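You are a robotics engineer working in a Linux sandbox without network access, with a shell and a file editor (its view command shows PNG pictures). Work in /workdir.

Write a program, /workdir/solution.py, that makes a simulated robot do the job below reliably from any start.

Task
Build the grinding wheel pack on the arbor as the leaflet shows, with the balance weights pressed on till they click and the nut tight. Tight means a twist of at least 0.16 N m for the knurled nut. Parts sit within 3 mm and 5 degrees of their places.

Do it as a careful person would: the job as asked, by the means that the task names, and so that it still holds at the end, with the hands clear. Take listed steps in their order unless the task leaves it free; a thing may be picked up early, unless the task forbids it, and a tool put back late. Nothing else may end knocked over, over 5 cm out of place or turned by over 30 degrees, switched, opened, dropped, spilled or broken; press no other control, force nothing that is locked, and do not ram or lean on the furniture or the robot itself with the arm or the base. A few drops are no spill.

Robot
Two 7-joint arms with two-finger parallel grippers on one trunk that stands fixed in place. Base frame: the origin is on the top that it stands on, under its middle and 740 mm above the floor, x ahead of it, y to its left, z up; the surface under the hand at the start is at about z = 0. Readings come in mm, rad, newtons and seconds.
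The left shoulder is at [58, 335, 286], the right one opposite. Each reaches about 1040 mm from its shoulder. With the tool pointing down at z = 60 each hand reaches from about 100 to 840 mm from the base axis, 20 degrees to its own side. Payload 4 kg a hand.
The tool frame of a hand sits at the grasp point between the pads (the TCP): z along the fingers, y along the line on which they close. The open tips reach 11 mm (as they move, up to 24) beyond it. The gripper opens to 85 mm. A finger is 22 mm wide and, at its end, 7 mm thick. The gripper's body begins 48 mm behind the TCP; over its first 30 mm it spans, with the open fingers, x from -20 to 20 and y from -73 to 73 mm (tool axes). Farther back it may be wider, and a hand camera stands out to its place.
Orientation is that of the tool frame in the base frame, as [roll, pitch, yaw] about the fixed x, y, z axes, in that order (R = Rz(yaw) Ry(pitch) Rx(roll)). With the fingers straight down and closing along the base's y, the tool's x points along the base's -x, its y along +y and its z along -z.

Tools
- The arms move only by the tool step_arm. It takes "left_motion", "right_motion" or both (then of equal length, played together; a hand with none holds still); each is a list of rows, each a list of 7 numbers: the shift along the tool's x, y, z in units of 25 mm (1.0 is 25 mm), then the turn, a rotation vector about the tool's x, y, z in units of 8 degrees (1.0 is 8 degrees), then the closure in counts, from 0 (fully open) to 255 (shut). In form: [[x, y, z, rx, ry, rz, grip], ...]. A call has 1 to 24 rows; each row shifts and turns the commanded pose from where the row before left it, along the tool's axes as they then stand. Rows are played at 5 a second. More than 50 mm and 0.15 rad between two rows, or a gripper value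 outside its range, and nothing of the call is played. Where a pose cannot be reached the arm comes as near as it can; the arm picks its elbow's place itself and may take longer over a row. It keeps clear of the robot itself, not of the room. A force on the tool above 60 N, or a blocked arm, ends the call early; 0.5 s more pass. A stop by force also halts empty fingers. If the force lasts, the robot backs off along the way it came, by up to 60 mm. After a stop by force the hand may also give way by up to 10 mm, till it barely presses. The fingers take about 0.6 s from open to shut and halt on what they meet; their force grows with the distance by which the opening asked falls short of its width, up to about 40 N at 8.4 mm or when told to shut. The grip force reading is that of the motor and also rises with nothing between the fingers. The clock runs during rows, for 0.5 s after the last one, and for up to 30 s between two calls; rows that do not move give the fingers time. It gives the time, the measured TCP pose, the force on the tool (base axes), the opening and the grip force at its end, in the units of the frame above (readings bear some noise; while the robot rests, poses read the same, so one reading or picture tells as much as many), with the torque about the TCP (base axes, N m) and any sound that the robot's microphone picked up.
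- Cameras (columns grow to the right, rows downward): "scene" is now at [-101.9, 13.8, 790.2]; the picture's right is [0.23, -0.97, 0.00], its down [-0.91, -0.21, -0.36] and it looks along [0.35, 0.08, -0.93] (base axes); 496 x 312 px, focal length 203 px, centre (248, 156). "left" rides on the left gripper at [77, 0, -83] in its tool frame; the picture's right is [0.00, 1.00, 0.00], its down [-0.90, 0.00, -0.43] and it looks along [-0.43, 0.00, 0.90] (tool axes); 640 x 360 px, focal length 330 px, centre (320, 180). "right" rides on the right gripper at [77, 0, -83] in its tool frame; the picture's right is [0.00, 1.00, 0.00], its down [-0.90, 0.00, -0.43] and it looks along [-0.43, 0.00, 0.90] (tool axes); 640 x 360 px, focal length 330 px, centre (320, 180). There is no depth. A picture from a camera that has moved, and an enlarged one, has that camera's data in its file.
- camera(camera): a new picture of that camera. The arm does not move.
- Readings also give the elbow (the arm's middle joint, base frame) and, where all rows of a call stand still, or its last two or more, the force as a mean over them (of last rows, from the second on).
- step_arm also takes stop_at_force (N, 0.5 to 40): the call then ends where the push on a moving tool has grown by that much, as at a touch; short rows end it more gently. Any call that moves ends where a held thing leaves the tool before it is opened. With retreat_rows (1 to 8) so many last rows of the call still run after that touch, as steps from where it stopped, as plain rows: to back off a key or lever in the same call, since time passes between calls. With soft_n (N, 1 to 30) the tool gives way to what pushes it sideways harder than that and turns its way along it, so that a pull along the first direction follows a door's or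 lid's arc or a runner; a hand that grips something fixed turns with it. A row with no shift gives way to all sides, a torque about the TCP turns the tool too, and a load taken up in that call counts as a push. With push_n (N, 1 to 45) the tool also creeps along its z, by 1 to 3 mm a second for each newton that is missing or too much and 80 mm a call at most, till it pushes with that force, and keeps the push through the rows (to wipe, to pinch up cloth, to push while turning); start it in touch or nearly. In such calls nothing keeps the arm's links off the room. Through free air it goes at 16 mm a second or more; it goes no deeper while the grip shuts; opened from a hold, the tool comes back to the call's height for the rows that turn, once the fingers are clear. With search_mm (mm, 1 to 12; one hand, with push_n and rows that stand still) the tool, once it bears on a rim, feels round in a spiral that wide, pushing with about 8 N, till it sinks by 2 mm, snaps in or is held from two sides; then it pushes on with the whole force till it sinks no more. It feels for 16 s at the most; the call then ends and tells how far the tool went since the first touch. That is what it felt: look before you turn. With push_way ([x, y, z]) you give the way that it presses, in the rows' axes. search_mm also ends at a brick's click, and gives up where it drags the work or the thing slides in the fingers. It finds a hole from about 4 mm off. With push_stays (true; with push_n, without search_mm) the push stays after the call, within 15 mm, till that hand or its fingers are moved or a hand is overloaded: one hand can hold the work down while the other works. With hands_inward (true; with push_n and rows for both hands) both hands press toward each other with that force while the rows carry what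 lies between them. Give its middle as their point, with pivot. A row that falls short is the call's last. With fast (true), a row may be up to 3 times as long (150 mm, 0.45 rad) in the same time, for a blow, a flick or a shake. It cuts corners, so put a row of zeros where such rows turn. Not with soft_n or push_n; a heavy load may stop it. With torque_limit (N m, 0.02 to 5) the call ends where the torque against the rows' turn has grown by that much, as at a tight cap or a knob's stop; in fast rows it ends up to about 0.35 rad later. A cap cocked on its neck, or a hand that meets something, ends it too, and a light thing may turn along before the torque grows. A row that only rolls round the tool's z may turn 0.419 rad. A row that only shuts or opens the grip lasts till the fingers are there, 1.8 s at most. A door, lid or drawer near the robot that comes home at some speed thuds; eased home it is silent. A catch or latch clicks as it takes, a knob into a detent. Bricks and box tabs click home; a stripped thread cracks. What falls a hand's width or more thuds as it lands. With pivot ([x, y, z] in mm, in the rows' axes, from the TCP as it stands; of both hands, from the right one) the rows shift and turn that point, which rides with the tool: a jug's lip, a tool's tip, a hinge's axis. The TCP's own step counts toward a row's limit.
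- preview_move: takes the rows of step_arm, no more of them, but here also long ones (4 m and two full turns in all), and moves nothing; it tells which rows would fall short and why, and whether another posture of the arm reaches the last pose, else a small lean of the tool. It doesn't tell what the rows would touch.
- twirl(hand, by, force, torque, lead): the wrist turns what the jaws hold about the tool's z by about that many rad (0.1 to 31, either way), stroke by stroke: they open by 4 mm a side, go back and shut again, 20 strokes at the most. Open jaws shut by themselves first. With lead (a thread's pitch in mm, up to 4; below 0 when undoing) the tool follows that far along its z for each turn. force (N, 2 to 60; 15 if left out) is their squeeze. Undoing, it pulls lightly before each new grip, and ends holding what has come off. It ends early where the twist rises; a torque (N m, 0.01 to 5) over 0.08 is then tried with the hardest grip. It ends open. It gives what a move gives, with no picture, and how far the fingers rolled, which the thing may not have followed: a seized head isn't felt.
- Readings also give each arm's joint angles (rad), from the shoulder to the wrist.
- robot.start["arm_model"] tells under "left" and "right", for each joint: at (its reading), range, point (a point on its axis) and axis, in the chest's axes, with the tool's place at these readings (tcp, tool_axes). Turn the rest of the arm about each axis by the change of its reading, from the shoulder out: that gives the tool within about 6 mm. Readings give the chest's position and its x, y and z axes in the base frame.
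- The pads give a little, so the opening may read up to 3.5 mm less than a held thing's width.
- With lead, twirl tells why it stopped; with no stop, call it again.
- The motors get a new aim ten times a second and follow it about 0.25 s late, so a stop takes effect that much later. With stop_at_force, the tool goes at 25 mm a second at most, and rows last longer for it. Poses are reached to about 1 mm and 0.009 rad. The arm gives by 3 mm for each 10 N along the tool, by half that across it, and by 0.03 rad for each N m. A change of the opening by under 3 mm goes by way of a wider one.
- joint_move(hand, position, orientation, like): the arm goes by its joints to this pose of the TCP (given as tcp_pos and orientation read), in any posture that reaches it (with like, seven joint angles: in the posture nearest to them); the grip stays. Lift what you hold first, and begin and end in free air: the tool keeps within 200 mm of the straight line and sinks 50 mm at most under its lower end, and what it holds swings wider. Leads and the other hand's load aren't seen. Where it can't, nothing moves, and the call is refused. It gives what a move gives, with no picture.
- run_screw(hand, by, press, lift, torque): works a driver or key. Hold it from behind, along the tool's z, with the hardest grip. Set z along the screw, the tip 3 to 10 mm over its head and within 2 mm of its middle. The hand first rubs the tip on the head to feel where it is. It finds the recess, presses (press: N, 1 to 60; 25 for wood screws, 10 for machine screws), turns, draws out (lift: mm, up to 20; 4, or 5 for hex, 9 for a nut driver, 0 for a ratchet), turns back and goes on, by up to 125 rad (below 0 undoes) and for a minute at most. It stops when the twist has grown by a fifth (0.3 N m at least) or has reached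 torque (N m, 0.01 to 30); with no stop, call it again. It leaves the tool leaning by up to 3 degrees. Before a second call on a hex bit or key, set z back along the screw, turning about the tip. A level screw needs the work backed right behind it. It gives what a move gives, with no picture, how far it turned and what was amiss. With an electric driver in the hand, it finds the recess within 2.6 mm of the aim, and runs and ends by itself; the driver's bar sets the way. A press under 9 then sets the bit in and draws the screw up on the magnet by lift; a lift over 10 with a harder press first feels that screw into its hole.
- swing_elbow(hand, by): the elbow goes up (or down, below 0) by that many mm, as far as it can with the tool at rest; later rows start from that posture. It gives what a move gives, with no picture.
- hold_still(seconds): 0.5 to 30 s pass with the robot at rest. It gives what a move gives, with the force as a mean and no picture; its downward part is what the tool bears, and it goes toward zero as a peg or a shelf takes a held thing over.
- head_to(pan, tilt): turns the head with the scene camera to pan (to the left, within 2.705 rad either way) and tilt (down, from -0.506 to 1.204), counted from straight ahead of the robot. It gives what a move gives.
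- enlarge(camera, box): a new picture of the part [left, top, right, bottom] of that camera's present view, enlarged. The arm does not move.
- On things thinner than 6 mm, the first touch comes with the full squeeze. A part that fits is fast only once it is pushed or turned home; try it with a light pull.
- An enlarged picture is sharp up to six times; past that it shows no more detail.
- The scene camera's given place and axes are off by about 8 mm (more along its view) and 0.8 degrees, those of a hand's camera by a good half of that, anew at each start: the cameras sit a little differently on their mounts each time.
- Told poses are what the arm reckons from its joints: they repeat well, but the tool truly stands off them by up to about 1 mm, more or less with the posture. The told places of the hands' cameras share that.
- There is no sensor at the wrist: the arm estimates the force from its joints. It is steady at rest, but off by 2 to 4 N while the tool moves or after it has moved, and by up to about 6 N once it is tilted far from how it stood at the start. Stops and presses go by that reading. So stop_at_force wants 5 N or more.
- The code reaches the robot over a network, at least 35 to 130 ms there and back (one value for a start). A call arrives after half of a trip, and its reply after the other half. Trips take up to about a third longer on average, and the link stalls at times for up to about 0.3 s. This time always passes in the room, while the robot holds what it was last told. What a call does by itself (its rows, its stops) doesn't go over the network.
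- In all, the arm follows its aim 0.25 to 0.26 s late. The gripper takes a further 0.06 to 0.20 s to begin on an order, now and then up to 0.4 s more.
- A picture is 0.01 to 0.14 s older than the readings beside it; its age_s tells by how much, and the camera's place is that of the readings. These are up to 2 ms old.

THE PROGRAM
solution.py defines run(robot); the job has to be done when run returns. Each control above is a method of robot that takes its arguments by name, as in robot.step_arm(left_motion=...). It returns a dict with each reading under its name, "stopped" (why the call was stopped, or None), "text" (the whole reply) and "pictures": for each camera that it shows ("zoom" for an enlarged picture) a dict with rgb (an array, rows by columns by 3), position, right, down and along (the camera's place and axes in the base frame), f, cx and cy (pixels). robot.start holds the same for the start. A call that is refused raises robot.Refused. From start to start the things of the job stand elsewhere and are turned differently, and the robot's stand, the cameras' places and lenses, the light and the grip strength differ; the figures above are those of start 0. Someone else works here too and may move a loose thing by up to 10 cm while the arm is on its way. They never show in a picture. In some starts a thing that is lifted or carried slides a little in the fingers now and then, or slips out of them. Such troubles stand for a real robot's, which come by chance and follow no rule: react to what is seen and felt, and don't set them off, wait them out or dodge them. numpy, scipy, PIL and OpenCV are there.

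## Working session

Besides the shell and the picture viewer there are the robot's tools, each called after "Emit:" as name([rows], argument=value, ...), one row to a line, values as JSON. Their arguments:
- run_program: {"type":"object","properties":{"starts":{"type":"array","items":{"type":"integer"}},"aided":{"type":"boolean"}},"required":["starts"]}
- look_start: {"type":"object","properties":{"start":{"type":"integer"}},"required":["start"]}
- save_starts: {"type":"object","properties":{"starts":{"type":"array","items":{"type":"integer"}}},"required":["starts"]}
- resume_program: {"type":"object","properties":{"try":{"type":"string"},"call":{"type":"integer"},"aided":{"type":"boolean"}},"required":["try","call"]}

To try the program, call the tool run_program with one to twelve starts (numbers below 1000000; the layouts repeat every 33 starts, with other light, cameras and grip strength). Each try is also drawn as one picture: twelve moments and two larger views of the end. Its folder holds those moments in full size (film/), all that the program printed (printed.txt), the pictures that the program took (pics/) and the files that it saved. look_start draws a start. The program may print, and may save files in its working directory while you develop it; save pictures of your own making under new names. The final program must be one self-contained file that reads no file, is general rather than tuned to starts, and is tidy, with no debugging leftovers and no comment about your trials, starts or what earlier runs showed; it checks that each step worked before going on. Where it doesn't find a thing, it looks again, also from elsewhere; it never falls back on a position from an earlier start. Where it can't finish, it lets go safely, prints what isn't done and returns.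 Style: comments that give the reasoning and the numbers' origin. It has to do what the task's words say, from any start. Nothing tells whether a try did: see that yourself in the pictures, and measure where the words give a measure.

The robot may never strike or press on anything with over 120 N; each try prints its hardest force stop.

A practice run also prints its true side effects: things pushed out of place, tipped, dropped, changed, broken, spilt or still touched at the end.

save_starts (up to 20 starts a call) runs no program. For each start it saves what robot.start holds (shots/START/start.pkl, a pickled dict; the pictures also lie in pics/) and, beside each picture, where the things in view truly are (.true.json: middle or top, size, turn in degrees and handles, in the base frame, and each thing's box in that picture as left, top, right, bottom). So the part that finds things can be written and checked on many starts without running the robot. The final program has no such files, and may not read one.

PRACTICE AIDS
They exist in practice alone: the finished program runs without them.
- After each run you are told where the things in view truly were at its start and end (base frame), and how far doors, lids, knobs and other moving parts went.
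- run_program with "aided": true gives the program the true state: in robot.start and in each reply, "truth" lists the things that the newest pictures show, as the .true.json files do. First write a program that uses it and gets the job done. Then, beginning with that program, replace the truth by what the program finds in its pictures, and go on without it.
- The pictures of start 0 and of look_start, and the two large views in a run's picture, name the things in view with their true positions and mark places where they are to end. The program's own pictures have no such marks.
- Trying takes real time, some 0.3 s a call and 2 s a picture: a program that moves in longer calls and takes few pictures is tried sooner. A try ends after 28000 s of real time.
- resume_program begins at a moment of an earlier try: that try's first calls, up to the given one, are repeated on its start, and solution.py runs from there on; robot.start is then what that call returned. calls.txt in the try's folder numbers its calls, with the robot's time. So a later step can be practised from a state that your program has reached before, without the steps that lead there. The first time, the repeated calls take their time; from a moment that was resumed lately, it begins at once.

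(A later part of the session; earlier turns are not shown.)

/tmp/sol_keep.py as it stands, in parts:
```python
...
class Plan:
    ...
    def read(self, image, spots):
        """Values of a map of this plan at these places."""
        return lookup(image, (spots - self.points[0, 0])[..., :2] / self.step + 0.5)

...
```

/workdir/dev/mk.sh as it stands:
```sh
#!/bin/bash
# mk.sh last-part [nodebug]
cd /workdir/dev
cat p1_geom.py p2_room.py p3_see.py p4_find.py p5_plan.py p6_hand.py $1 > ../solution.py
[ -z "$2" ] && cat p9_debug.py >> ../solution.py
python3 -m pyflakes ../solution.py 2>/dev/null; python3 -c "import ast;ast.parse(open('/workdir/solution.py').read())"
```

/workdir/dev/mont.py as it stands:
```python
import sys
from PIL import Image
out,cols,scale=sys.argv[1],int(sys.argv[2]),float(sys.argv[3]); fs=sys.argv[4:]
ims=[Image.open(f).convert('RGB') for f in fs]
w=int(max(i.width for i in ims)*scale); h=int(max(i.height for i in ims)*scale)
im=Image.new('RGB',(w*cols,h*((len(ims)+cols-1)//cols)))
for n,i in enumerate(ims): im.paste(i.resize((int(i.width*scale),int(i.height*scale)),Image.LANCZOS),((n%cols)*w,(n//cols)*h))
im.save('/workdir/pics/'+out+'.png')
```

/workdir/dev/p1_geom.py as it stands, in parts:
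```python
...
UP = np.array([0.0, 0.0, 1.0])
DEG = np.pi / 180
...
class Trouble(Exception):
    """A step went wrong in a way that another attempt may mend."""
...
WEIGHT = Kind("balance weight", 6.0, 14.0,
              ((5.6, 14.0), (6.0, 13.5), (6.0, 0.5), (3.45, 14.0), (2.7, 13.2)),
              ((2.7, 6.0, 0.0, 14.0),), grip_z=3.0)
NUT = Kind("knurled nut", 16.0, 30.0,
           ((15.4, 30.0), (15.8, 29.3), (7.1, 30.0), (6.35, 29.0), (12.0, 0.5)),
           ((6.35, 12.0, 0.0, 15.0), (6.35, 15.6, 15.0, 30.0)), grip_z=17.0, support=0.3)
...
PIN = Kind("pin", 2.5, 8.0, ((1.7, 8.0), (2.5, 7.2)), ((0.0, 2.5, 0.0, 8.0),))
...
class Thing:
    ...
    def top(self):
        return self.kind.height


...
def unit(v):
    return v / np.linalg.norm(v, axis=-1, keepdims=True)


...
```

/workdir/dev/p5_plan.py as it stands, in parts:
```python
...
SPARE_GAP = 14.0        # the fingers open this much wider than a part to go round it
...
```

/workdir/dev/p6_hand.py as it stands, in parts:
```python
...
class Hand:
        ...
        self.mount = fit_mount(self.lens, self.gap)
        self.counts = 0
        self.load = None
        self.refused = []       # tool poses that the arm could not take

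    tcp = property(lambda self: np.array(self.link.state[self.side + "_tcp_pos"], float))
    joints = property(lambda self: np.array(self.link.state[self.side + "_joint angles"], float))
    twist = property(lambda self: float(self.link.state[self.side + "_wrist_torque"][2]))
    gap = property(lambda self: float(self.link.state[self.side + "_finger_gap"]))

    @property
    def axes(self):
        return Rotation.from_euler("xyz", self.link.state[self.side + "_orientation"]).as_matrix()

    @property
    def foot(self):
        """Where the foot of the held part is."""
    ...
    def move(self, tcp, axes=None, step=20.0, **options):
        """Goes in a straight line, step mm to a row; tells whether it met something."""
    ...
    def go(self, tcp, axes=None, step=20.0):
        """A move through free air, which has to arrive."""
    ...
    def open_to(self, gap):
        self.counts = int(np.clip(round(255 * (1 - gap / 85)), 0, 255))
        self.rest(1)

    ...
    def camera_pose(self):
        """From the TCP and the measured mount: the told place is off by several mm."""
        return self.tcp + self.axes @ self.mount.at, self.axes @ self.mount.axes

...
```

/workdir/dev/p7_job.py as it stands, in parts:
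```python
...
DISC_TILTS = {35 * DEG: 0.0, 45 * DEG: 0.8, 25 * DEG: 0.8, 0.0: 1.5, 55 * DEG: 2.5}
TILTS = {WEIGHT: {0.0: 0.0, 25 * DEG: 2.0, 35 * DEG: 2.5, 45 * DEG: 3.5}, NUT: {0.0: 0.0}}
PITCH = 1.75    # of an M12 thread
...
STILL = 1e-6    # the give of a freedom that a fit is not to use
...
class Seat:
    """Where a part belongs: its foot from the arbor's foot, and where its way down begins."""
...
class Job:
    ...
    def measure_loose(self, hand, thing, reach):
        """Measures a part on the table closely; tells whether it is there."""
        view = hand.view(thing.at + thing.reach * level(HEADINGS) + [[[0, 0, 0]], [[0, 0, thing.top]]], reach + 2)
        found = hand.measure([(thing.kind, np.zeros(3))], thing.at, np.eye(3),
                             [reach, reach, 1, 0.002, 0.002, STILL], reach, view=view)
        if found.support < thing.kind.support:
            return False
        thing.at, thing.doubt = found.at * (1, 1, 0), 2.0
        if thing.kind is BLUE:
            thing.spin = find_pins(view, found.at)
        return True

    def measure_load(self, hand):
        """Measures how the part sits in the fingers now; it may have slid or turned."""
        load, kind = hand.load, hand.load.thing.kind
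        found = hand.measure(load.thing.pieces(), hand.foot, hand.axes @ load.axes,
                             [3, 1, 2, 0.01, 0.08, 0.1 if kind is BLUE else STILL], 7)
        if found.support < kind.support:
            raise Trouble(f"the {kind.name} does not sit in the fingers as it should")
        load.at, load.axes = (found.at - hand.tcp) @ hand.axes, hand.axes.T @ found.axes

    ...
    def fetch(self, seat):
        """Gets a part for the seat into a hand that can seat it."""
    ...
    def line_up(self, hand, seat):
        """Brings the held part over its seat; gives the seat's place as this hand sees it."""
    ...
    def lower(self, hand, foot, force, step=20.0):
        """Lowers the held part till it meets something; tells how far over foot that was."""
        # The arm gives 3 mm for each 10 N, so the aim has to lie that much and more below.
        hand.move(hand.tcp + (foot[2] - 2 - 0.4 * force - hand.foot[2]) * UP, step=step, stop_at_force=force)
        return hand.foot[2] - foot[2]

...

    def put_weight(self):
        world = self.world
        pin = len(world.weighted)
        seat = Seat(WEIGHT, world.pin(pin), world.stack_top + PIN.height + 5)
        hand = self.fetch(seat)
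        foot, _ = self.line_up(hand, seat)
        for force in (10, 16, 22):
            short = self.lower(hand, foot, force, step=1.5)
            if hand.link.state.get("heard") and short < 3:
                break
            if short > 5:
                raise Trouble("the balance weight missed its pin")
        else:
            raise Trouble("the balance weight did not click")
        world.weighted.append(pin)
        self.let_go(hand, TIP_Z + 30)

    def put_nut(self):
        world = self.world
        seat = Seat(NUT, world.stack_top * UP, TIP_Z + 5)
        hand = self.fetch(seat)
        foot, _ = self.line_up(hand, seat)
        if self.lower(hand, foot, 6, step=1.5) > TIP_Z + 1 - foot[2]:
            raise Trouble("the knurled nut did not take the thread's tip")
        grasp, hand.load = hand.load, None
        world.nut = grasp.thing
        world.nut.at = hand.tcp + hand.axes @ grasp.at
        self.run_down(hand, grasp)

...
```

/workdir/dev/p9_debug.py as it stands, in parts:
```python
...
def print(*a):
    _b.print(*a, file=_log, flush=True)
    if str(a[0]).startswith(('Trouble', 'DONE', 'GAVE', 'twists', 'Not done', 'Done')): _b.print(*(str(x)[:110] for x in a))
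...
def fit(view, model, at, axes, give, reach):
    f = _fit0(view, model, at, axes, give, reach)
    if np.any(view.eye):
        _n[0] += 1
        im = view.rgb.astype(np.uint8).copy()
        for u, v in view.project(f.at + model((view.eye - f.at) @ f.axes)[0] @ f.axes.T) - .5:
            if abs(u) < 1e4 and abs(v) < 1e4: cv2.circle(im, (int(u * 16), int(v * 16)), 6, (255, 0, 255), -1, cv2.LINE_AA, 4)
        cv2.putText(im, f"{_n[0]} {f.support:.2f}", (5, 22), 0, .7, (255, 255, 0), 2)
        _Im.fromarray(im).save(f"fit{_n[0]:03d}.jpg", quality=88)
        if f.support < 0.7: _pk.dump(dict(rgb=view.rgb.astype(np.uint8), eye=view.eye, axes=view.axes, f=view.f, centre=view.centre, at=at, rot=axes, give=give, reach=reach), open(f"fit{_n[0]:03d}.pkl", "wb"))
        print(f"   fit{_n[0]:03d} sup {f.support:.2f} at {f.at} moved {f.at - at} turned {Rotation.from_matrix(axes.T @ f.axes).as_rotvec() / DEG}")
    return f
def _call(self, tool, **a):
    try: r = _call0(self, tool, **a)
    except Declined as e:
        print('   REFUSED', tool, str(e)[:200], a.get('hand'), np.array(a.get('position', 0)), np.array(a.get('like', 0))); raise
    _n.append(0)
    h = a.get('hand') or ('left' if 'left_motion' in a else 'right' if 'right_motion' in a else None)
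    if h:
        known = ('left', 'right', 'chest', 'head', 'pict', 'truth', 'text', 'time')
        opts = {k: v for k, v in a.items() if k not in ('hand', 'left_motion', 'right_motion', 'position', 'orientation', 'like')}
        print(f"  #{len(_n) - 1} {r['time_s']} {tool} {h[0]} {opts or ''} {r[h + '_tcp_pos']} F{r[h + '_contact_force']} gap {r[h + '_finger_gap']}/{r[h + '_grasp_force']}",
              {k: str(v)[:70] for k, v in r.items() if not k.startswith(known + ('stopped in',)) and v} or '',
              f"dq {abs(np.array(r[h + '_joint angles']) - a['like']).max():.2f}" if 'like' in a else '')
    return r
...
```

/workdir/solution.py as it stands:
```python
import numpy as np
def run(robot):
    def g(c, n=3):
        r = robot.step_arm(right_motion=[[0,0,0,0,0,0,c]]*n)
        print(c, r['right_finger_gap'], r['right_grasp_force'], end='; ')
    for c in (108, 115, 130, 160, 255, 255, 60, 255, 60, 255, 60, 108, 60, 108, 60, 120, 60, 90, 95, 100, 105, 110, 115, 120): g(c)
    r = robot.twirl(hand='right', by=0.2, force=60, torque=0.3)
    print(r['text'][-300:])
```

Emit:
resume_program(try="019_start2", call=194)

```text
start 2: the program ran to its end; ended at 268 s after 25 calls; force stops 0; side effects: none; picture: runs/020_start2/film.png
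truly, at the start (base frame, mm): back flange middle [360.0, -63.0, 5.0], turned 118.0 degrees; abrasive wheel middle [464.0, -198.0, 7.0], turned -56.0 degrees; spacer ring middle [326.0, 9.0, 5.0], turned -97.0 degrees; abrasive wheel middle [200.0, -191.0, 7.0], turned -128.0 degrees; spacer ring middle [475.0, 109.0, 5.0], turned 104.0 degrees; abrasive wheel middle [244.0, -60.0, 7.0], turned 36.0 degrees; balance flange middle [801.0, -123.0, 9.0], turned -57.0 degrees; balance weight middle [399.0, 101.0, 7.0], turned 157.0 degrees; balance weight middle [577.0, 35.0, 7.0], turned 68.0 degrees; balance weight middle [669.0, 131.0, 7.0], turned 87.0 degrees; knurled nut middle [292.0, -200.0, 15.0], turned -152.0 degrees; leaflet middle [485.0, 280.0, 133.0], turned -3.0 degrees
truly, at the end (base frame, mm): back flange middle [480.0, -20.0, 47.0], turned 148.0 degrees; abrasive wheel middle [480.0, -20.0, 58.0], turned -41.0 degrees; spacer ring middle [480.0, -20.0, 69.0], turned 8.0 degrees; abrasive wheel middle [480.0, -20.0, 80.0], turned -83.0 degrees; spacer ring middle [480.0, -20.0, 91.0], turned 14.0 degrees; abrasive wheel middle [480.0, -20.0, 102.0], turned 98.0 degrees; balance flange middle [667.0, -68.0, 9.0], turned -87.0 degrees; balance weight middle [399.0, 101.0, 7.0], turned 157.0 degrees; balance weight middle [577.0, 35.0, 7.0], turned 68.0 degrees; balance weight middle [669.0, 131.0, 7.0], turned 87.0 degrees; knurled nut middle [292.0, -200.0, 15.0], turned -152.0 degrees; leaflet middle [485.0, 280.0, 133.0], turned -3.0 degrees
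108 58.0 17.0; 115 58.0 16.6; 130 58.0 17.0; 160 58.0 17.8; 255 58.0 17.2; 255 58.0 16.8; 60 65.2 0.0; 255 58.0 20.8; 60 65.2 0.0; 255 58.0 20.6; 60 65.2 0.2; 108 58.0 16.9; 60 65.2 0.0; 108 58.0 16.7; 60 65.6 0.1; 120 58.0 20.8; 60 65.2 0.0; 90 58.0 8.9; 95 58.0 11.5; 100 58.0 20.6; 105 58.0 20.8; 110 58.0 20.4; 115 58.0 20.1; 120 58.0 20.5; _gap: 72.4
right_grasp_force: 0.1
right_joint angles: [0.478, 0.899, 0.065, 1.562, 0.112, 0.248, -0.483]
right_elbow: [354.7, -183.1, 547.0]
chest position: [0.1, 0.2, 285.7]
chest axes: [[1.0, 0.0, 0.0], [0.0, 1.0, 0.0], [0.0, 0.0, 1.0]]
head pan, tilt: [0.0, 1.018]
fingers rolled: 0.209
strokes: 1
```

```bash
cd /workdir && cat > dev/big.py <<'E'
import re,sys,glob,numpy as np
for f in sorted(glob.glob(f'/workdir/runs/{sys.argv[1]}*/log.txt')):
    step=''
    for l in open(f):
        if l.startswith('Next'): step=l[6:].strip()
        m=re.match(r'\s+fit(\d+) sup (\S+) at \[(.*?)\] moved \[(.*?)\] turned \[(.*?)\]',l)
        if m:
            at,mv,tu=(np.array(m[i].split(),float) for i in (3,4,5))
            if at[2]>30 and (np.linalg.norm(mv)>1.6 or np.linalg.norm(tu)>2.5 or float(m[2])<.6): print(f.split('/')[3],step[-18:],m[1],m[2],at,mv,tu)
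E
python3 dev/big.py 019; grep -A12 "plan . *.* balance weight" runs/019_start5/log.txt | grep -E "plan|fit" | cut -c1-150|head -12
```

```text
019_start1 n the cream wheel. 046 0.81 [570.89  47.43 144.79] [-0.06  0.04 -1.63] [-0.02 -2.46 -0.  ]
019_start2 n the cream wheel. 042 0.89 [480.66  36.94 142.02] [-0.03  0.2  -4.03] [-0.04 -1.35 -0.  ]
019_start2  a balance weight. 059 0.72 [575.3   32.42  68.02] [-0.76 -1.26 -1.98] [-0.15  1.75  0.  ]
019_start2  a balance weight. 067 0.56 [458.75  -7.8  131.7 ] [-0.49  0.58 -0.18] [-0.3  -0.08 -0.  ]
019_start2  a balance weight. 072 0.53 [459.48  -7.82 132.  ] [-0.43  0.93 -0.24] [-0.02 -1.17 -0.  ]
019_start2  a balance weight. 075 0.47 [477.57 -28.05 146.26] [-4.    3.71  0.62] [ 0.28  0.18 -0.  ]
019_start2  a balance weight. 076 0.46 [478.94 -28.5  145.56] [-3.35  3.1  -0.37] [ 0.21  0.69 -0.  ]
019_start2  a balance weight. 077 0.47 [478.32 -28.   146.62] [-3.92  3.65  0.59] [ 0.13  0.57 -0.  ]
019_start3  a balance weight. 057 0.91 [369.89 -63.79  68.9 ] [-0.37 -1.45 -1.2 ] [-0.53  1.41  0.  ]
019_start3  a balance weight. 062 0.52 [481.64 -29.72 146.39] [-1.19  1.23  0.33] [-0.01  1.34  0.  ]
019_start3  a balance weight. 064 0.57 [460.95  -7.98 140.59] [-0.12  0.2   0.8 ] [-0.03  0.89  0.  ]
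019_start3  a balance weight. 077 0.76 [461.19  -9.12 131.5 ] [ 0.19 -0.1   0.49] [-0.05  2.56  0.  ]
019_start4  a balance weight. 062 0.78 [ 265.6  -208.93   69.45] [-1.12  0.6  -1.05] [ 0.04 -0.66  0.  ]
019_start4 n the knurled nut. 079 0.86 [ 257.5  -115.63  143.44] [ 0.25  0.5  -2.71] [-0.04 -0.72 -0.  ]
019_start4 n the knurled nut. 085 0.69 [278.86 -79.79 126.76] [ 2.72  0.17 -1.  ] [ 0.68  0.66 -0.  ]
019_start4 n the knurled nut. 086 0.76 [279.1  -80.04 122.48] [ 2.02  0.17 -1.27] [ 0.32  0.79 -0.  ]
019_start4 n the knurled nut. 087 0.78 [280.24 -80.73 120.4 ] [-0.71  1.52 -1.54] [-0.85 -0.64 -0.  ]
019_start5 he balance flange. 049 0.92 [ 390.28 -523.48   68.39] [-0.77 -0.57 -1.6 ] [-0.19  0.03 -0.46]
019_start5 n the knurled nut. 080 0.81 [ 279.1  -279.37  125.4 ] [ 0.13 -1.38 -2.54] [ 1.06  0.66 -0.  ]
019_start5 n the knurled nut. 081 0.71 [ 279.28 -279.27  122.6 ] [ 0.59 -1.7  -2.22] [ 1.09  0.44 -0.  ]
019_start5 n the knurled nut. 082 0.67 [ 278.57 -279.35  120.27] [ 1.05 -0.43 -2.75] [ 0.23  1.42 -0.  ]
019_start6 on the pink wheel. 028 0.79 [435.31  23.35 145.71] [-4.12  4.18 -0.49] [ 0.38  5.57 -0.  ]
019_start6  a balance weight. 067 0.86 [717.93  94.77  68.48] [-0.9   0.67 -1.42] [-0.06 -0.04  0.  ]
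   plan left balance weight [ 204.15 -497.96    0.  ] tilt 35 cost 6.3 head 255 None
   fit053 sup 0.91 at [ 202.76 -498.96   -1.97] moved [-1.39 -0.99 -1.97] turned [0.01 0.01 0.  ]
   fit054 sup 0.95 at [ 203.36 -499.18   -0.97] moved [ 0.6  -0.22 -0.97] turned [ 0.01 -0.01  0.  ]
   fit055 sup 0.90 at [ 202.99 -498.33   69.13] moved [-0.27  0.45 -1.37] turned [ 0.09  1.27 -0.  ]
   fit056 sup 0.90 at [ 282.48 -267.22  146.18] moved [-0.08  0.06 -0.09] turned [-0.2   0.28  0.  ]
   plan left balance weight [ 176.68 -424.38    0.  ] tilt 25 cost 7.2 head 225 None
   fit060 sup 0.91 at [ 176.25 -423.95   -1.6 ] moved [-0.3   0.54 -1.6 ] turned [ 0.03 -0.02 -0.  ]
   fit061 sup 0.94 at [ 176.59 -424.4    -0.57] moved [ 0.33 -0.45 -0.57] turned [0.04 0.07 0.  ]
   fit062 sup 0.78 at [ 176.28 -423.22   69.87] moved [-0.33  0.68 -0.72] turned [ 0.18  0.07 -0.  ]
   fit063 sup 0.77 at [ 306.   -231.48  145.93] moved [ 0.01  0.16 -0.34] turned [-0.18  0.24  0.  ]
   plan left balance weight [ 204.48 -235.65    0.  ] tilt 0 cost 10.0 head 195 None
   fit066 sup 0.90 at [ 205.98 -235.13   -0.99] moved [ 0.22 -0.02 -0.99] turned [0.05 0.03 0.  ]
```

```bash
cd /workdir && python3 - <<'E'
s=open('dev/p7_job.py').read()
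a=s.index("    def put_weight(self):"); b=s.index("    def put_nut(self):")
s=s[:a]+'''    def put_weight(self):
        world = self.world
        pin = len(world.weighted)
        seat = Seat(WEIGHT, world.pin(pin), world.stack_top + PIN.height + 5)
        hand = self.fetch(seat)
        foot, _ = self.line_up(hand, seat)
        short = self.lower(hand, foot, 5, step=1.2)
        if not hand.heard and short > 5.5:
            raise Trouble("the balance weight missed its pin")
        grasp, hand.load, clicked = hand.load, None, hand.heard
        hand.open_to(grasp.gap + SPARE_GAP)
        if not clicked:
            # A weak grip slides before the catch takes, so the shut fingertips press on its top.
            hand.go(hand.tcp + 20 * UP)
            hand.open_to(0)
            for force in (14, 20, 28):
                hand.move(hand.tcp - 18 * UP, step=1.5, stop_at_force=force)
                if clicked := hand.heard:
                    break
            else:
                raise Trouble("the balance weight did not click")
        world.weighted.append(pin)
        hand.go(hand.tcp + 40 * UP)

'''+s[b:]
s=s.replace("TILTS = {WEIGHT: {0.0: 0.0, 25 * DEG: 2.0, 35 * DEG: 2.5, 45 * DEG: 3.5}, NUT: {0.0: 0.0}}","TILTS = {WEIGHT: {35 * DEG: 0.0, 25 * DEG: 0.3, 45 * DEG: 1.0, 0.0: 2.0}, NUT: {0.0: 0.0}}")
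s=s.replace("[reach, reach, 1, 0.002, 0.002, STILL], reach, view=view)","[reach, reach, thing.kind.radius / 30, 0.002, 0.002, STILL], reach, view=view)")
s=s.replace('''        load.at, load.axes = (found.at''','''        # The line of sight is measured well, the distance along it only by the part's size, to
        # some 18 mm / radius.  So the old distance stands unless the part has visibly shifted.
        sight, shift = unit(hand.foot - hand.camera_pose[0]), found.at - hand.foot
        if np.linalg.norm(np.cross(shift, sight)) < 1.2 and abs(shift @ sight) < 18 / kind.radius:
            found.at -= sight * (shift @ sight)
        load.at, load.axes = (found.at''')
open('dev/p7_job.py','w').write(s)
s=open('dev/p6_hand.py').read()
s=s.replace('''    gap = property(''','''    heard = property(lambda self: "snap" in str(self.link.state.get("heard")))
    gap = property(''')
open('dev/p6_hand.py','w').write(s)
s=open('dev/p9_debug.py').read()
s=s.replace("if f.support < 0.7: _pk.dump","_pk.dump")
s=s.replace("""gap {r[h + '_finger_gap']}/""","""T{r[h + '_wrist_torque'][2]} gap {r[h + '_finger_gap']}/""").replace("str(v)[:70] for k, v in r.items()","str(v).replace('stopped in row', 'row').replace('the force on the tool changed by as much as was asked', 'force').split('; the comm')[0][:150] for k, v in r.items()").replace("('stopped in',)","('stopped in', 'stopped (')")
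open('dev/p9_debug.py','w').write(s)
E
dev/mk.sh p7_job.py; df -h /workdir | tail -1; du -sh runs
```

```text
/dev/vda        252G  2.5G   79G   4% /
1.1G	runs
```

Emit:
run_program(starts=[2,3])

```text
start 2: the program ran to its end; ended at 529 s after 279 calls; force stops 0; side effects: none; picture: runs/021_start2/film.png
truly, at the start (base frame, mm): back flange middle [360.0, -63.0, 5.0], turned 118.0 degrees; abrasive wheel middle [464.0, -198.0, 7.0], turned -56.0 degrees; spacer ring middle [326.0, 9.0, 5.0], turned -97.0 degrees; abrasive wheel middle [200.0, -191.0, 7.0], turned -128.0 degrees; spacer ring middle [475.0, 109.0, 5.0], turned 104.0 degrees; abrasive wheel middle [244.0, -60.0, 7.0], turned 36.0 degrees; balance flange middle [801.0, -123.0, 9.0], turned -57.0 degrees; balance weight middle [399.0, 101.0, 7.0], turned 157.0 degrees; balance weight middle [577.0, 35.0, 7.0], turned 68.0 degrees; balance weight middle [669.0, 131.0, 7.0], turned 87.0 degrees; knurled nut middle [292.0, -200.0, 15.0], turned -152.0 degrees; leaflet middle [485.0, 280.0, 133.0], turned -3.0 degrees
truly, at the end (base frame, mm): abrasive wheel middle [480.0, -20.0, 58.0], turned -37.0 degrees; abrasive wheel middle [480.0, -20.0, 80.0], turned -53.0 degrees; abrasive wheel middle [480.0, -20.0, 102.0], turned 96.0 degrees; balance flange middle [480.0, -20.0, 117.0], turned -120.0 degrees; balance weight middle [500.0, -9.0, 125.0], turned 141.0 degrees; balance weight middle [480.0, -43.0, 125.0], turned -142.0 degrees; balance weight middle [460.0, -9.0, 125.0], turned -18.0 degrees; knurled nut middle [480.0, -20.0, 134.0], turned 169.0 degrees
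twists [0.35 0.33 0.12 0.09 0.21 0.25] -0.09
DONE True

start 3: the program ran to its end; ended at 535 s after 277 calls; force stops 0; side effects: none; picture: runs/021_start3/film.png
truly, at the start (base frame, mm): back flange middle [604.0, -166.0, 5.0], turned 14.0 degrees; abrasive wheel middle [570.0, 92.0, 7.0], turned -65.0 degrees; spacer ring middle [433.0, -202.0, 5.0], turned -34.0 degrees; abrasive wheel middle [111.0, 35.0, 7.0], turned -47.0 degrees; spacer ring middle [613.0, -248.0, 5.0], turned 174.0 degrees; abrasive wheel middle [373.0, 86.0, 7.0], turned -114.0 degrees; balance flange middle [681.0, 6.0, 9.0], turned 116.0 degrees; balance weight middle [370.0, -62.0, 7.0], turned 170.0 degrees; balance weight middle [309.0, -128.0, 7.0], turned -116.0 degrees; balance weight middle [635.0, 102.0, 7.0], turned 120.0 degrees; knurled nut middle [265.0, -17.0, 15.0], turned -103.0 degrees; leaflet middle [536.0, 262.0, 133.0], turned -4.0 degrees
truly, at the end (base frame, mm): abrasive wheel middle [480.0, -20.0, 58.0], turned -95.0 degrees; abrasive wheel middle [480.0, -19.0, 80.0], turned 57.0 degrees; abrasive wheel middle [480.0, -20.0, 102.0], turned 170.0 degrees; balance flange middle [480.0, -19.0, 117.0], turned 120.0 degrees; balance weight middle [460.0, -8.0, 125.0], turned 141.0 degrees; balance weight middle [500.0, -8.0, 125.0], turned -55.0 degrees; balance weight middle [480.0, -42.0, 125.0], turned 45.0 degrees; knurled nut middle [480.0, -20.0, 134.0], turned -103.0 degrees
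Trouble: the balance weight missed its pin.
twists [0.29 0.19 0.18 0.31 0.25 0.24] 0.19
DONE True
```

```bash
cd /workdir; sed -n '/Next: press on/,$p' runs/021_start2/log.txt | grep -E "stop_at_force': (5|14|20|28|6)|twirl|twists" | cut -c1-260; tail -22 runs/021_start2/log.txt | cut -c1-200; echo; grep -B16 -A12 "missed its pin" runs/021_start3/log.txt | cut -c1-200
```

```text
  #198 246.1 step_arm r {'stop_at_force': 5} [496.0, -9.9, 146.5] F[0.1, -0.7, 0.7] T0.14 gap 12.0/15.3 {'stopped': 'row 14 (right hand): force', 'heard': 'snap'} 
  #218 279.6 step_arm r {'stop_at_force': 5} [452.0, -4.5, 146.7] F[-0.3, -1.7, 0.7] T0.23 gap 12.0/18.0 {'stopped': 'row 22 (right hand): force', 'heard': 'snap'} 
  #241 311.6 step_arm r {'stop_at_force': 5} [479.4, -46.4, 146.6] F[0.0, -1.8, 0.8] T0.05 gap 12.0/18.9 {'stopped': 'row 15 (right hand): force', 'heard': 'snap'} 
  #261 332.1 step_arm r {'stop_at_force': 6} [478.0, -21.1, 169.3] F[1.8, -2.0, 0.8] T0.08 gap 32.0/17.1 {'stopped': 'row 9 (right hand): force'} 
  #262 395.9 twirl r {'by': 31, 'lead': 1.75, 'torque': 0.2} [479.7, -20.0, 165.7] F[1.4, -2.4, 0.9] T0.03 gap 48.4/0.2 {'fingers rolled': '15.882', 'strokes': '6'} 
  #264 455.4 twirl r {'by': 31, 'lead': 1.75, 'torque': 0.2} [479.1, -20.1, 163.2] F[0.5, -2.7, 0.3] T-0.04 gap 48.4/0.1 {'fingers rolled': '12.566', 'strokes': '5'} 
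  #266 508.8 twirl r {'by': 31, 'lead': 1.75, 'torque': 0.2} [480.0, -21.0, 161.0] F[1.5, -3.0, 1.3] T-0.1 gap 48.4/0.1 {'stopped': 'the twist at the wrist rose to the torque asked for', 'fingers rolled': '8.762', 'strokes': '5'} 
twists [0.35 0.33 0.12 0.09 0.21 0.25] -0.09
   fit078 sup 0.66 at [478.   -20.42 137.11] moved [0.15 0.12 0.4 ] turned [-0.15  0.01 -0.  ]
  #261 332.1 step_arm r {'stop_at_force': 6} [478.0, -21.1, 169.3] F[1.8, -2.0, 0.8] T0.08 gap 32.0/17.1 {'stopped': 'row 9 (right hand): force'} 
  #262 395.9 twirl r {'by': 31, 'lead': 1.75, 'torque': 0.2} [479.7, -20.0, 165.7] F[1.4, -2.4, 0.9] T0.03 gap 48.4/0.2 {'fingers rolled': '15.882', 'strokes': '6'} 
   fit079 sup 0.74 at [479.   -19.96 125.2 ] moved [ 1.12 -0.39 -0.87] turned [-0.57  1.15  0.  ]
  #264 455.4 twirl r {'by': 31, 'lead': 1.75, 'torque': 0.2} [479.1, -20.1, 163.2] F[0.5, -2.7, 0.3] T-0.04 gap 48.4/0.1 {'fingers rolled': '12.566', 'strokes': '5'} 
   fit080 sup 0.76 at [479.1  -19.92 121.94] moved [ 1.65 -0.15 -1.62] turned [-0.62  1.09  0.  ]
  #266 508.8 twirl r {'by': 31, 'lead': 1.75, 'torque': 0.2} [480.0, -21.0, 161.0] F[1.5, -3.0, 1.3] T-0.1 gap 48.4/0.1 {'stopped': 'the twist at the wrist rose to the torque asked for', 'fingers roll
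   fit081 sup 0.55 at [480.07 -20.75 120.15] moved [ 0.37  1.17 -1.19] turned [-0.43 -0.84  0.  ]
  #268 510.2 step_arm r  [480.0, -21.0, 161.0] F[1.5, -2.9, 1.3] T-0.09 gap 46.4/0.0  
  #269 511.8 step_arm r  [480.0, -21.0, 161.0] F[1.8, -2.9, 1.7] T-0.09 gap 31.6/20.5  
  #270 512.9 step_arm r  [479.9, -20.8, 161.0] F[1.8, -2.0, 1.9] T0.26 gap 32.0/20.7  
  #271 514.1 step_arm r  [479.8, -21.1, 161.0] F[0.6, -2.1, 1.1] T0.24 gap 32.0/20.5  
  #272 515.2 step_arm r  [479.8, -21.2, 161.0] F[1.8, -2.8, 1.2] T0.03 gap 32.0/20.5  
  #273 516.4 step_arm r  [479.7, -21.0, 161.0] F[1.2, -2.8, 1.1] T0.0 gap 31.6/20.1  
  #274 517.5 step_arm r  [479.6, -21.2, 161.0] F[0.8, -2.1, 1.1] T0.12 gap 31.6/21.0  
  #275 518.7 step_arm r  [479.6, -21.4, 161.0] F[-0.6, -2.7, 1.2] T0.16 gap 32.0/20.6  
twists [0.35 0.33 0.12 0.09 0.21 0.25] -0.09
  #276 519.8 step_arm r  [479.6, -21.4, 161.0] F[0.1, -2.2, 1.1] T-0.03 gap 46.4/0.0  
  #277 521.2 step_arm r  [479.6, -20.6, 221.4] F[0.7, -1.9, 0.5] T-0.06 gap 46.4/0.1  
  #278 525.0 joint_move r  [515.5, -171.9, 410.3] F[0.6, -1.8, 0.0] T-0.04 gap 46.4/0.0  dq 0.04
  #279 528.8 joint_move r  [434.7, -330.2, 579.3] F[0.4, -1.1, 0.9] T0.01 gap 46.4/0.1  dq 0.11
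DONE True

  #215 282.3 joint_move l  [605.4, 100.5, 108.2] F[0.2, 0.3, 1.7] T0.03 gap 25.9/0.1  dq 0.03
  #216 283.1 step_arm l  [605.3, 101.4, 108.4] F[1.2, -0.1, 2.3] T0.1 gap 25.9/0.0  
   fit064 sup 0.82 at [633.77 101.53  -0.16] moved [-0.04  0.31 -0.16] turned [-0.01  0.04 -0.  ]
  #219 284.7 step_arm l  [631.3, 100.9, 57.0] F[-0.4, 1.6, 1.6] T0.14 gap 25.9/0.1  
  #220 286.5 step_arm l {'stop_at_force': 8} [631.1, 101.9, 29.6] F[0.0, -0.7, 2.2] T0.28 gap 25.9/0.1  
   fit065 sup 0.59 at [634.05 101.25  -0.04] moved [ 0.28 -0.28 -0.04] turned [ 0.02 -0.02  0.  ]
  #222 287.8 step_arm l  [631.0, 102.0, 29.4] F[-0.2, -0.2, 2.1] T0.26 gap 12.2/34.9  
  #223 289.4 step_arm l  [631.2, 102.2, 99.5] F[0.1, 0.9, 0.4] T0.09 gap 12.2/34.9  
   fit066 sup 0.85 at [633.78 102.18  69.42] moved [-0.47  0.72 -0.68] turned [-0.32  0.    0.  ]
  #225 295.8 joint_move l  [506.9, 10.7, 192.5] F[0.5, 2.4, 0.9] T-0.09 gap 12.2/35.6  dq 0.02
  #226 297.6 joint_move l  [470.1, -9.2, 175.5] F[0.7, 0.9, 1.3] T-0.05 gap 12.2/35.1  dq 0.02
   fit067 sup 0.53 at [470.67 -12.19 145.75] moved [-0.26 -0.26 -0.42] turned [-0.01 -0.85 -0.  ]
   fit068 sup 0.63 at [480.15 -19.45  -0.9 ] moved [ 0.53  0.44 -0.9 ] turned [-0.1  -0.03  0.26]
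  #229 299.2 step_arm l  [479.6, -40.1, 169.0] F[-1.8, 0.5, -0.2] T-0.02 gap 12.2/35.2  
   fit069 sup 0.63 at [480.18 -42.72 139.71] moved [-0.   -0.1   0.15] turned [ 0.14  0.01 -0.  ]
  #231 303.1 step_arm l {'stop_at_force': 5} [480.3, -39.9, 153.8] F[-1.1, 1.8, 2.2] T0.04 gap 12.2/35.2 {'stopped': 'row 16 (left hand): force'} 
Trouble: the balance weight missed its pin.
  #232 304.3 step_arm l  [479.8, -39.6, 182.2] F[-1.0, 1.1, -0.8] T-0.02 gap 12.2/34.9  
  #233 305.4 joint_move l  [471.1, -8.9, 175.8] F[0.0, 0.6, 0.8] T0.06 gap 12.2/35.2  dq 0.02
   fit070 sup 0.60 at [471.45 -11.63 146.05] moved [-0.01  0.09 -0.31] turned [ 0.25  0.15 -0.  ]
   fit071 sup 0.61 at [480.12 -18.82  -0.68] moved [-0.04  0.63 -0.68] turned [ 0.02 -0.03  0.54]
  #236 306.9 step_arm l  [480.7, -39.1, 168.1] F[-0.7, 2.6, 0.7] T0.06 gap 12.2/34.7  
   fit072 sup 0.58 at [480.98 -41.67 138.22] moved [-0.03  0.13 -0.43] turned [ 0.06  0.14 -0.  ]
  #238 307.8 step_arm l  [479.6, -39.3, 161.5] F[-1.3, 2.7, 1.2] T0.16 gap 12.2/34.9  
   fit073 sup 0.54 at [479.9  -42.11 132.15] moved [-0.02 -0.07  0.09] turned [-0.13 -0.28 -0.  ]
  #240 311.5 step_arm l {'stop_at_force': 5} [479.5, -39.2, 147.4] F[-1.2, -1.3, 1.2] T0.06 gap 12.2/34.9 {'stopped': 'row 15 (left hand): force', 'heard': 'snap'} 
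  #241 312.7 step_arm l  [479.5, -38.2, 148.4] F[-0.8, 1.0, -0.2] T0.04 gap 25.6/0.1  
  #242 314.0 step_arm l  [479.2, -38.4, 188.7] F[-0.5, 2.1, 0.0] T0.06 gap 25.6/0.1  
Next: put on the knurled nut.
```

```bash
cd /workdir && cat > dev/x4.py <<'E'
import numpy as np, pickle
def run(robot):
    H = HAND
    rec = []
    def nut():
        r = robot.camera(camera=H)
        return [t.get('yaw') for t in r.get('truth', []) if 'nut' in t['name']][0]
    def rot(deg, g=255, look=True, tag=''):
        r = robot.step_arm(**{H + '_motion': [[0,0,0,0,0,deg/8,g]] + [[0,0,0,0,0,0,g]]*2})
        rec.append((tag, deg, np.degrees(r[H + '_orientation'][2]), r[H + '_wrist_torque'][2], r[H + '_grasp_force'], nut() if look else np.nan))
    rot(0, 120, tag='start')
    for i in range(10): rot(-2, 120, False, 'free-')
    for i in range(10): rot(2, 120, False, 'free+')
    rot(0)
    for i in range(12): rot(2, tag='more', look=i % 3 == 2)
    for c in range(2):
        rot(0, 120); rot(0)
        for i in range(12): rot(-2.5, tag='undo', look=i % 2 == 1)
        for i in range(24): rot(2, tag='redo', look=True)
    rot(0, 120)
    pickle.dump(rec, open('rec.pkl', 'wb'))
E
(echo "HAND='right'"; cat dev/x4.py) > solution.py
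```

```text
(no output)
```

Emit:
resume_program(try="021_start2", call=266, aided=true)

```text
start 2: the program ran to its end; ended at 643 s after 182 calls; force stops 0; side effects: none; picture: runs/022_start2/film.png
truly, at the start (base frame, mm): back flange middle [360.0, -63.0, 5.0], turned 118.0 degrees; abrasive wheel middle [464.0, -198.0, 7.0], turned -56.0 degrees; spacer ring middle [326.0, 9.0, 5.0], turned -97.0 degrees; abrasive wheel middle [200.0, -191.0, 7.0], turned -128.0 degrees; spacer ring middle [475.0, 109.0, 5.0], turned 104.0 degrees; abrasive wheel middle [244.0, -60.0, 7.0], turned 36.0 degrees; balance flange middle [801.0, -123.0, 9.0], turned -57.0 degrees; balance weight middle [399.0, 101.0, 7.0], turned 157.0 degrees; balance weight middle [577.0, 35.0, 7.0], turned 68.0 degrees; balance weight middle [669.0, 131.0, 7.0], turned 87.0 degrees; knurled nut middle [292.0, -200.0, 15.0], turned -152.0 degrees; leaflet middle [485.0, 280.0, 133.0], turned -3.0 degrees
truly, at the end (base frame, mm): back flange middle [480.0, -20.0, 47.0], turned 147.0 degrees; abrasive wheel middle [480.0, -20.0, 58.0], turned -37.0 degrees; spacer ring middle [480.0, -19.0, 69.0], turned 9.0 degrees; abrasive wheel middle [480.0, -20.0, 80.0], turned -53.0 degrees; spacer ring middle [480.0, -20.0, 91.0], turned 14.0 degrees; abrasive wheel middle [480.0, -20.0, 102.0], turned 96.0 degrees; balance flange middle [480.0, -20.0, 117.0], turned -120.0 degrees; balance weight middle [500.0, -9.0, 125.0], turned 141.0 degrees; balance weight middle [480.0, -43.0, 125.0], turned -142.0 degrees; balance weight middle [460.0, -9.0, 125.0], turned -18.0 degrees; knurled nut middle [480.0, -20.0, 134.0], turned 168.0 degrees; leaflet middle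 [485.0, 280.0, 133.0], turned -3.0 degrees
```

```bash
cd /workdir && cat > dev/x4show.py <<'E'
import pickle,sys,itertools,numpy as np
rec=pickle.load(open(sys.argv[1],'rb'))
for tag,g in itertools.groupby(rec,key=lambda r:r[0]):
    g=list(g); print(tag,'grip',g[-1][4],'meanT %.3f'%np.mean([r[3] for r in g]),' '.join(f"{r[3]:.2f}"+('' if np.isnan(r[5]) else f"@{r[5]:.0f}") for r in g))
E
python3 dev/x4show.py runs/022_start2/rec.pkl
```

```text
start grip 0.0 meanT -0.100 -0.10@169
free- grip 0.0 meanT 0.003 -0.06 0.05 0.08 0.11 -0.02 -0.03 -0.07 -0.12 0.05 0.04
free+ grip 0.1 meanT 0.009 0.01 0.06 -0.09 -0.05 -0.01 -0.06 0.08 -0.03 0.04 0.14
 grip 21.0 meanT 0.160 0.16@169
more grip 20.7 meanT 0.208 0.27 0.33 0.30@169 0.12 0.11 0.21@169 0.25 0.19 0.20@169 0.09 0.23 0.20@169
 grip 20.5 meanT 0.010 0.05@169 -0.03@169
undo grip 20.9 meanT -0.151 -0.23 -0.22@169 -0.09 -0.11@169 -0.09 -0.18@169 -0.17 -0.15@169 -0.18 -0.11@169 -0.14 -0.14@169
redo grip 20.9 meanT 0.180 0.15@169 0.20@169 0.28@169 0.26@169 0.29@169 0.10@169 0.10@169 0.07@169 0.22@169 0.32@169 0.28@169 0.28@169 0.20@169 0.18@169 0.19@169 0.11@169 0.19@169 0.27@169 0.15@169 0.15@169 0.08@169 0.14@169 0.05@169 0.05@169
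 grip 21.1 meanT 0.075 0.04@169 0.11@169
undo grip 20.7 meanT -0.130 -0.15 -0.13@169 -0.05 -0.02@169 -0.17 -0.18@169 -0.18 -0.19@169 -0.10 -0.17@169 -0.07 -0.15@169
redo grip 21.0 meanT 0.174 0.21@169 0.21@169 0.30@169 0.19@169 0.25@169 0.11@169 0.09@169 0.11@169 0.18@169 0.13@169 0.21@169 0.15@169 0.01@169 0.06@169 0.22@169 0.23@169 0.28@169 0.34@169 0.12@168 0.12@168 0.16@168 0.09@168 0.15@168 0.25@168
 grip 0.1 meanT -0.040 -0.04@168
```

```bash
cd /workdir && (echo "HAND='left'"; sed 's/for c in range(2)/for c in range(3)/; s/range(12): rot(-2.5/range(10): rot(-2.5/; s/range(24): rot(2, tag/range(26): rot(1.5, tag/' dev/x4.py) > solution.py; grep -n twirl runs/019_start5/log.txt | cut -c1-200
```

```text
264:  #266 393.1 twirl l {'by': 31, 'lead': 1.75, 'torque': 0.2} [279.3, -279.9, 167.3] F[-1.3, -1.4, 0.6] gap 48.0/0.1 {'fingers rolled': '15.708', 'strokes': '6'} 
266:  #268 453.2 twirl l {'by': 31, 'lead': 1.75, 'torque': 0.2} [279.4, -279.0, 164.2] F[0.0, -2.0, 1.6] gap 48.0/0.0 {'fingers rolled': '12.566', 'strokes': '5'} 
268:  #270 507.1 twirl l {'by': 31, 'lead': 1.75, 'torque': 0.2} [279.1, -279.6, 162.4] F[2.1, -1.7, 1.4] gap 48.0/0.0 {'stopped': 'the twist at the wrist rose to the torque asked for', 'fingers rolle
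```

Emit:
resume_program(try="015_start0", call=281, aided=true)

```text
start 0: the program ran to its end; ended at 694 s after 255 calls; force stops 0; side effects: none; picture: runs/023_start0/film.png
truly, at the start (base frame, mm): back flange middle [197.0, 364.0, 5.0], turned -98.0 degrees; abrasive wheel middle [227.0, -240.0, 7.0], turned -45.0 degrees; spacer ring middle [300.0, 132.0, 5.0], turned 167.0 degrees; abrasive wheel middle [374.0, -151.0, 7.0], turned 75.0 degrees; spacer ring middle [335.0, -284.0, 5.0], turned -167.0 degrees; abrasive wheel middle [252.0, 37.0, 7.0], turned 21.0 degrees; balance flange middle [126.0, -67.0, 9.0], turned 22.0 degrees; balance weight middle [379.0, -24.0, 7.0], turned 85.0 degrees; knurled nut middle [334.0, 207.0, 15.0], turned -123.0 degrees; leaflet middle [579.0, -46.0, 133.0], turned -87.0 degrees
truly, at the end (base frame, mm): abrasive wheel middle [280.0, -80.0, 58.0], turned -61.0 degrees; abrasive wheel middle [280.0, -80.0, 80.0], turned 30.0 degrees; abrasive wheel middle [280.0, -80.0, 102.0], turned 7.0 degrees; balance flange middle [280.0, -80.0, 117.0], turned 30.0 degrees; balance weight middle [257.0, -80.0, 125.0], turned 10.0 degrees; balance weight middle [292.0, -100.0, 125.0], turned 165.0 degrees; balance weight middle [292.0, -60.0, 125.0], turned -26.0 degrees; knurled nut middle [280.0, -80.0, 134.0], turned -155.0 degrees; leaflet middle [579.0, -46.0, 133.0], turned -87.0 degrees
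```

```bash
cd /workdir && python3 dev/x4show.py runs/023_start0/rec.pkl
```

```text
start grip 0.0 meanT -0.020 -0.02@-151
free- grip 0.0 meanT -0.049 -0.08 -0.10 -0.14 -0.06 -0.06 -0.06 -0.15 -0.04 0.06 0.14
free+ grip 0.1 meanT -0.011 0.01 -0.02 0.10 0.04 -0.08 -0.02 -0.04 -0.06 -0.09 0.05
 grip 39.6 meanT 0.020 0.02@-151
more grip 39.5 meanT 0.308 0.30 0.26 0.25@-155 0.16 0.34 0.25@-155 0.29 0.31 0.30@-155 0.34 0.46 0.44@-155
 grip 40.1 meanT 0.015 0.01@-155 0.02@-155
undo grip 38.7 meanT -0.246 -0.25 -0.12@-155 -0.26 -0.36@-152 -0.35 -0.31@-148 -0.15 -0.22@-143 -0.26 -0.18@-138
redo grip 39.5 meanT 0.194 0.10@-138 0.01@-140 0.06@-141 0.00@-143 0.14@-144 0.21@-145 0.31@-146 0.36@-147 0.33@-148 0.39@-149 0.35@-150 0.27@-152 0.30@-153 0.15@-154 0.29@-155 0.23@-155 0.25@-155 0.12@-155 0.06@-155 0.14@-155 0.19@-155 0.12@-155 0.18@-155 0.24@-155 0.11@-155 0.14@-155
 grip 40.2 meanT -0.180 -0.18@-155 -0.18@-155
undo grip 39.2 meanT -0.309 -0.43 -0.41@-152 -0.39 -0.32@-147 -0.37 -0.29@-142 -0.26 -0.16@-137 -0.28 -0.18@-132
redo grip 40.0 meanT 0.190 -0.10@-133 0.03@-135 0.07@-136 0.12@-138 0.13@-139 0.13@-140 0.14@-142 0.26@-143 0.15@-144 0.07@-146 0.18@-147 0.28@-148 0.29@-149 0.29@-150 0.19@-151 0.20@-153 0.20@-154 0.31@-155 0.28@-155 0.29@-155 0.23@-155 0.32@-155 0.21@-155 0.24@-155 0.24@-155 0.20@-155
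 grip 39.1 meanT -0.115 -0.13@-155 -0.10@-155
undo grip 39.5 meanT -0.244 -0.35 -0.30@-152 -0.26 -0.31@-148 -0.22 -0.24@-143 -0.23 -0.22@-138 -0.19 -0.12@-133
redo grip 39.8 meanT 0.195 0.10@-134 0.10@-136 0.11@-137 0.08@-138 0.01@-140 0.05@-141 0.18@-143 0.14@-144 0.15@-145 0.06@-146 0.15@-147 0.10@-148 0.12@-150 0.21@-151 0.26@-152 0.38@-154 0.39@-155 0.36@-155 0.39@-155 0.19@-155 0.31@-155 0.26@-155 0.15@-155 0.24@-155 0.26@-155 0.31@-155
 grip 0.1 meanT -0.100 -0.10@-155
```

```bash
cd /workdir && cat > dev/x5.py <<'E'
import numpy as np
def run(robot):
    H = HAND
    def nut():
        r = robot.camera(camera=H)
        return [t.get('yaw') for t in r.get('truth', []) if 'nut' in t['name']][0]
    def rot(deg, n=1, g=255, **k):
        r = robot.step_arm(**{H + '_motion': [[0,0,0,0,0,deg/8,g]] * n}, **k)
        return r
    def tw(**k):
        r = robot.twirl(hand=H, **k); print(k, r['stopped'], r.get('fingers rolled'), r.get('strokes'), r.get('heard'), '->', nut())
    print(nut())
    tw(by=1.0, torque=0.2); tw(by=1.0, torque=0.24); tw(by=1.0, torque=0.3, lead=1.75); tw(by=1.0, torque=0.5, force=60)
    for rate in (6, 20):
        rot(0, g=120); rot(-20, 3, g=120); rot(0); r = rot(rate, 60 // rate); print(rate, r[H + '_wrist_torque'], r[H + '_grasp_force'], nut())
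    rot(0, g=120)
    tw(by=-0.8, torque=0.3, force=60, lead=-1.75)
    rot(0, g=120); rot(-20, 3, g=120); rot(0); r = rot(2, 24);  r = rot(2, 24); print('slow', r[H + '_grasp_force'], nut())
    rot(0, g=120); rot(-20, 3, g=120); rot(0); r = rot(20, 3); print('fast', r[H + '_grasp_force'], nut())
    rot(0, g=120)
    tw(by=1.0, torque=0.2)
E
(echo "HAND='right'"; cat dev/x5.py) > solution.py
```

```text
(no output)
```

Emit:
resume_program(try="021_start2", call=266, aided=true)

```text
start 2: the program ran to its end; ended at 623 s after 36 calls; force stops 0; side effects: none; picture: runs/024_start2/film.png
truly, at the start (base frame, mm): back flange middle [360.0, -63.0, 5.0], turned 118.0 degrees; abrasive wheel middle [464.0, -198.0, 7.0], turned -56.0 degrees; spacer ring middle [326.0, 9.0, 5.0], turned -97.0 degrees; abrasive wheel middle [200.0, -191.0, 7.0], turned -128.0 degrees; spacer ring middle [475.0, 109.0, 5.0], turned 104.0 degrees; abrasive wheel middle [244.0, -60.0, 7.0], turned 36.0 degrees; balance flange middle [801.0, -123.0, 9.0], turned -57.0 degrees; balance weight middle [399.0, 101.0, 7.0], turned 157.0 degrees; balance weight middle [577.0, 35.0, 7.0], turned 68.0 degrees; balance weight middle [669.0, 131.0, 7.0], turned 87.0 degrees; knurled nut middle [292.0, -200.0, 15.0], turned -152.0 degrees; leaflet middle [485.0, 280.0, 133.0], turned -3.0 degrees
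truly, at the end (base frame, mm): abrasive wheel middle [480.0, -20.0, 58.0], turned -37.0 degrees; abrasive wheel middle [480.0, -20.0, 80.0], turned -53.0 degrees; abrasive wheel middle [480.0, -20.0, 102.0], turned 96.0 degrees; balance flange middle [480.0, -20.0, 117.0], turned -120.0 degrees; balance weight middle [500.0, -9.0, 125.0], turned 141.0 degrees; balance weight middle [480.0, -43.0, 125.0], turned -142.0 degrees; balance weight middle [460.0, -9.0, 125.0], turned -18.0 degrees; knurled nut middle [480.0, -20.0, 134.0], turned 161.0 degrees; leaflet middle [485.0, 280.0, 133.0], turned -3.0 degrees
169.0
{'by': 1.0, 'torque': 0.2} the twist at the wrist rose to the torque asked for 0.017 2 None -> 169.0
{'by': 1.0, 'torque': 0.24} None 0.995 2 None -> 168.0
{'by': 1.0, 'torque': 0.3, 'lead': 1.75} None 0.995 1 None -> 168.0
{'by': 1.0, 'torque': 0.5, 'force': 60} None 0.995 1 None -> 168.0
6 [0.3, 0.18, 0.15] 20.5 167.0
20 [0.37, 0.18, 0.0] 21.0 163.0
{'by': -0.8, 'torque': 0.3, 'force': 60, 'lead': -1.75} None -0.803 1 None -> 164.0
slow 21.0 164.0
fast 20.9 161.0
{'by': 1.0, 'torque': 0.2} the twist at the wrist rose to the torque asked for 0.035 2 None -> 161.0
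```

```bash
cd /workdir && python3 dev/mont.py m 3 0.66 runs/021_start3/fit064.jpg runs/021_start3/fit065.jpg runs/021_start3/fit067.jpg runs/021_start3/fit069.jpg runs/021_start3/fit073.jpg runs/021_start3/fit068.jpg runs/021_start2/fit074.jpg runs/021_start2/fit078.jpg runs/021_start2/fit081.jpg
```

```text
(no output)
```

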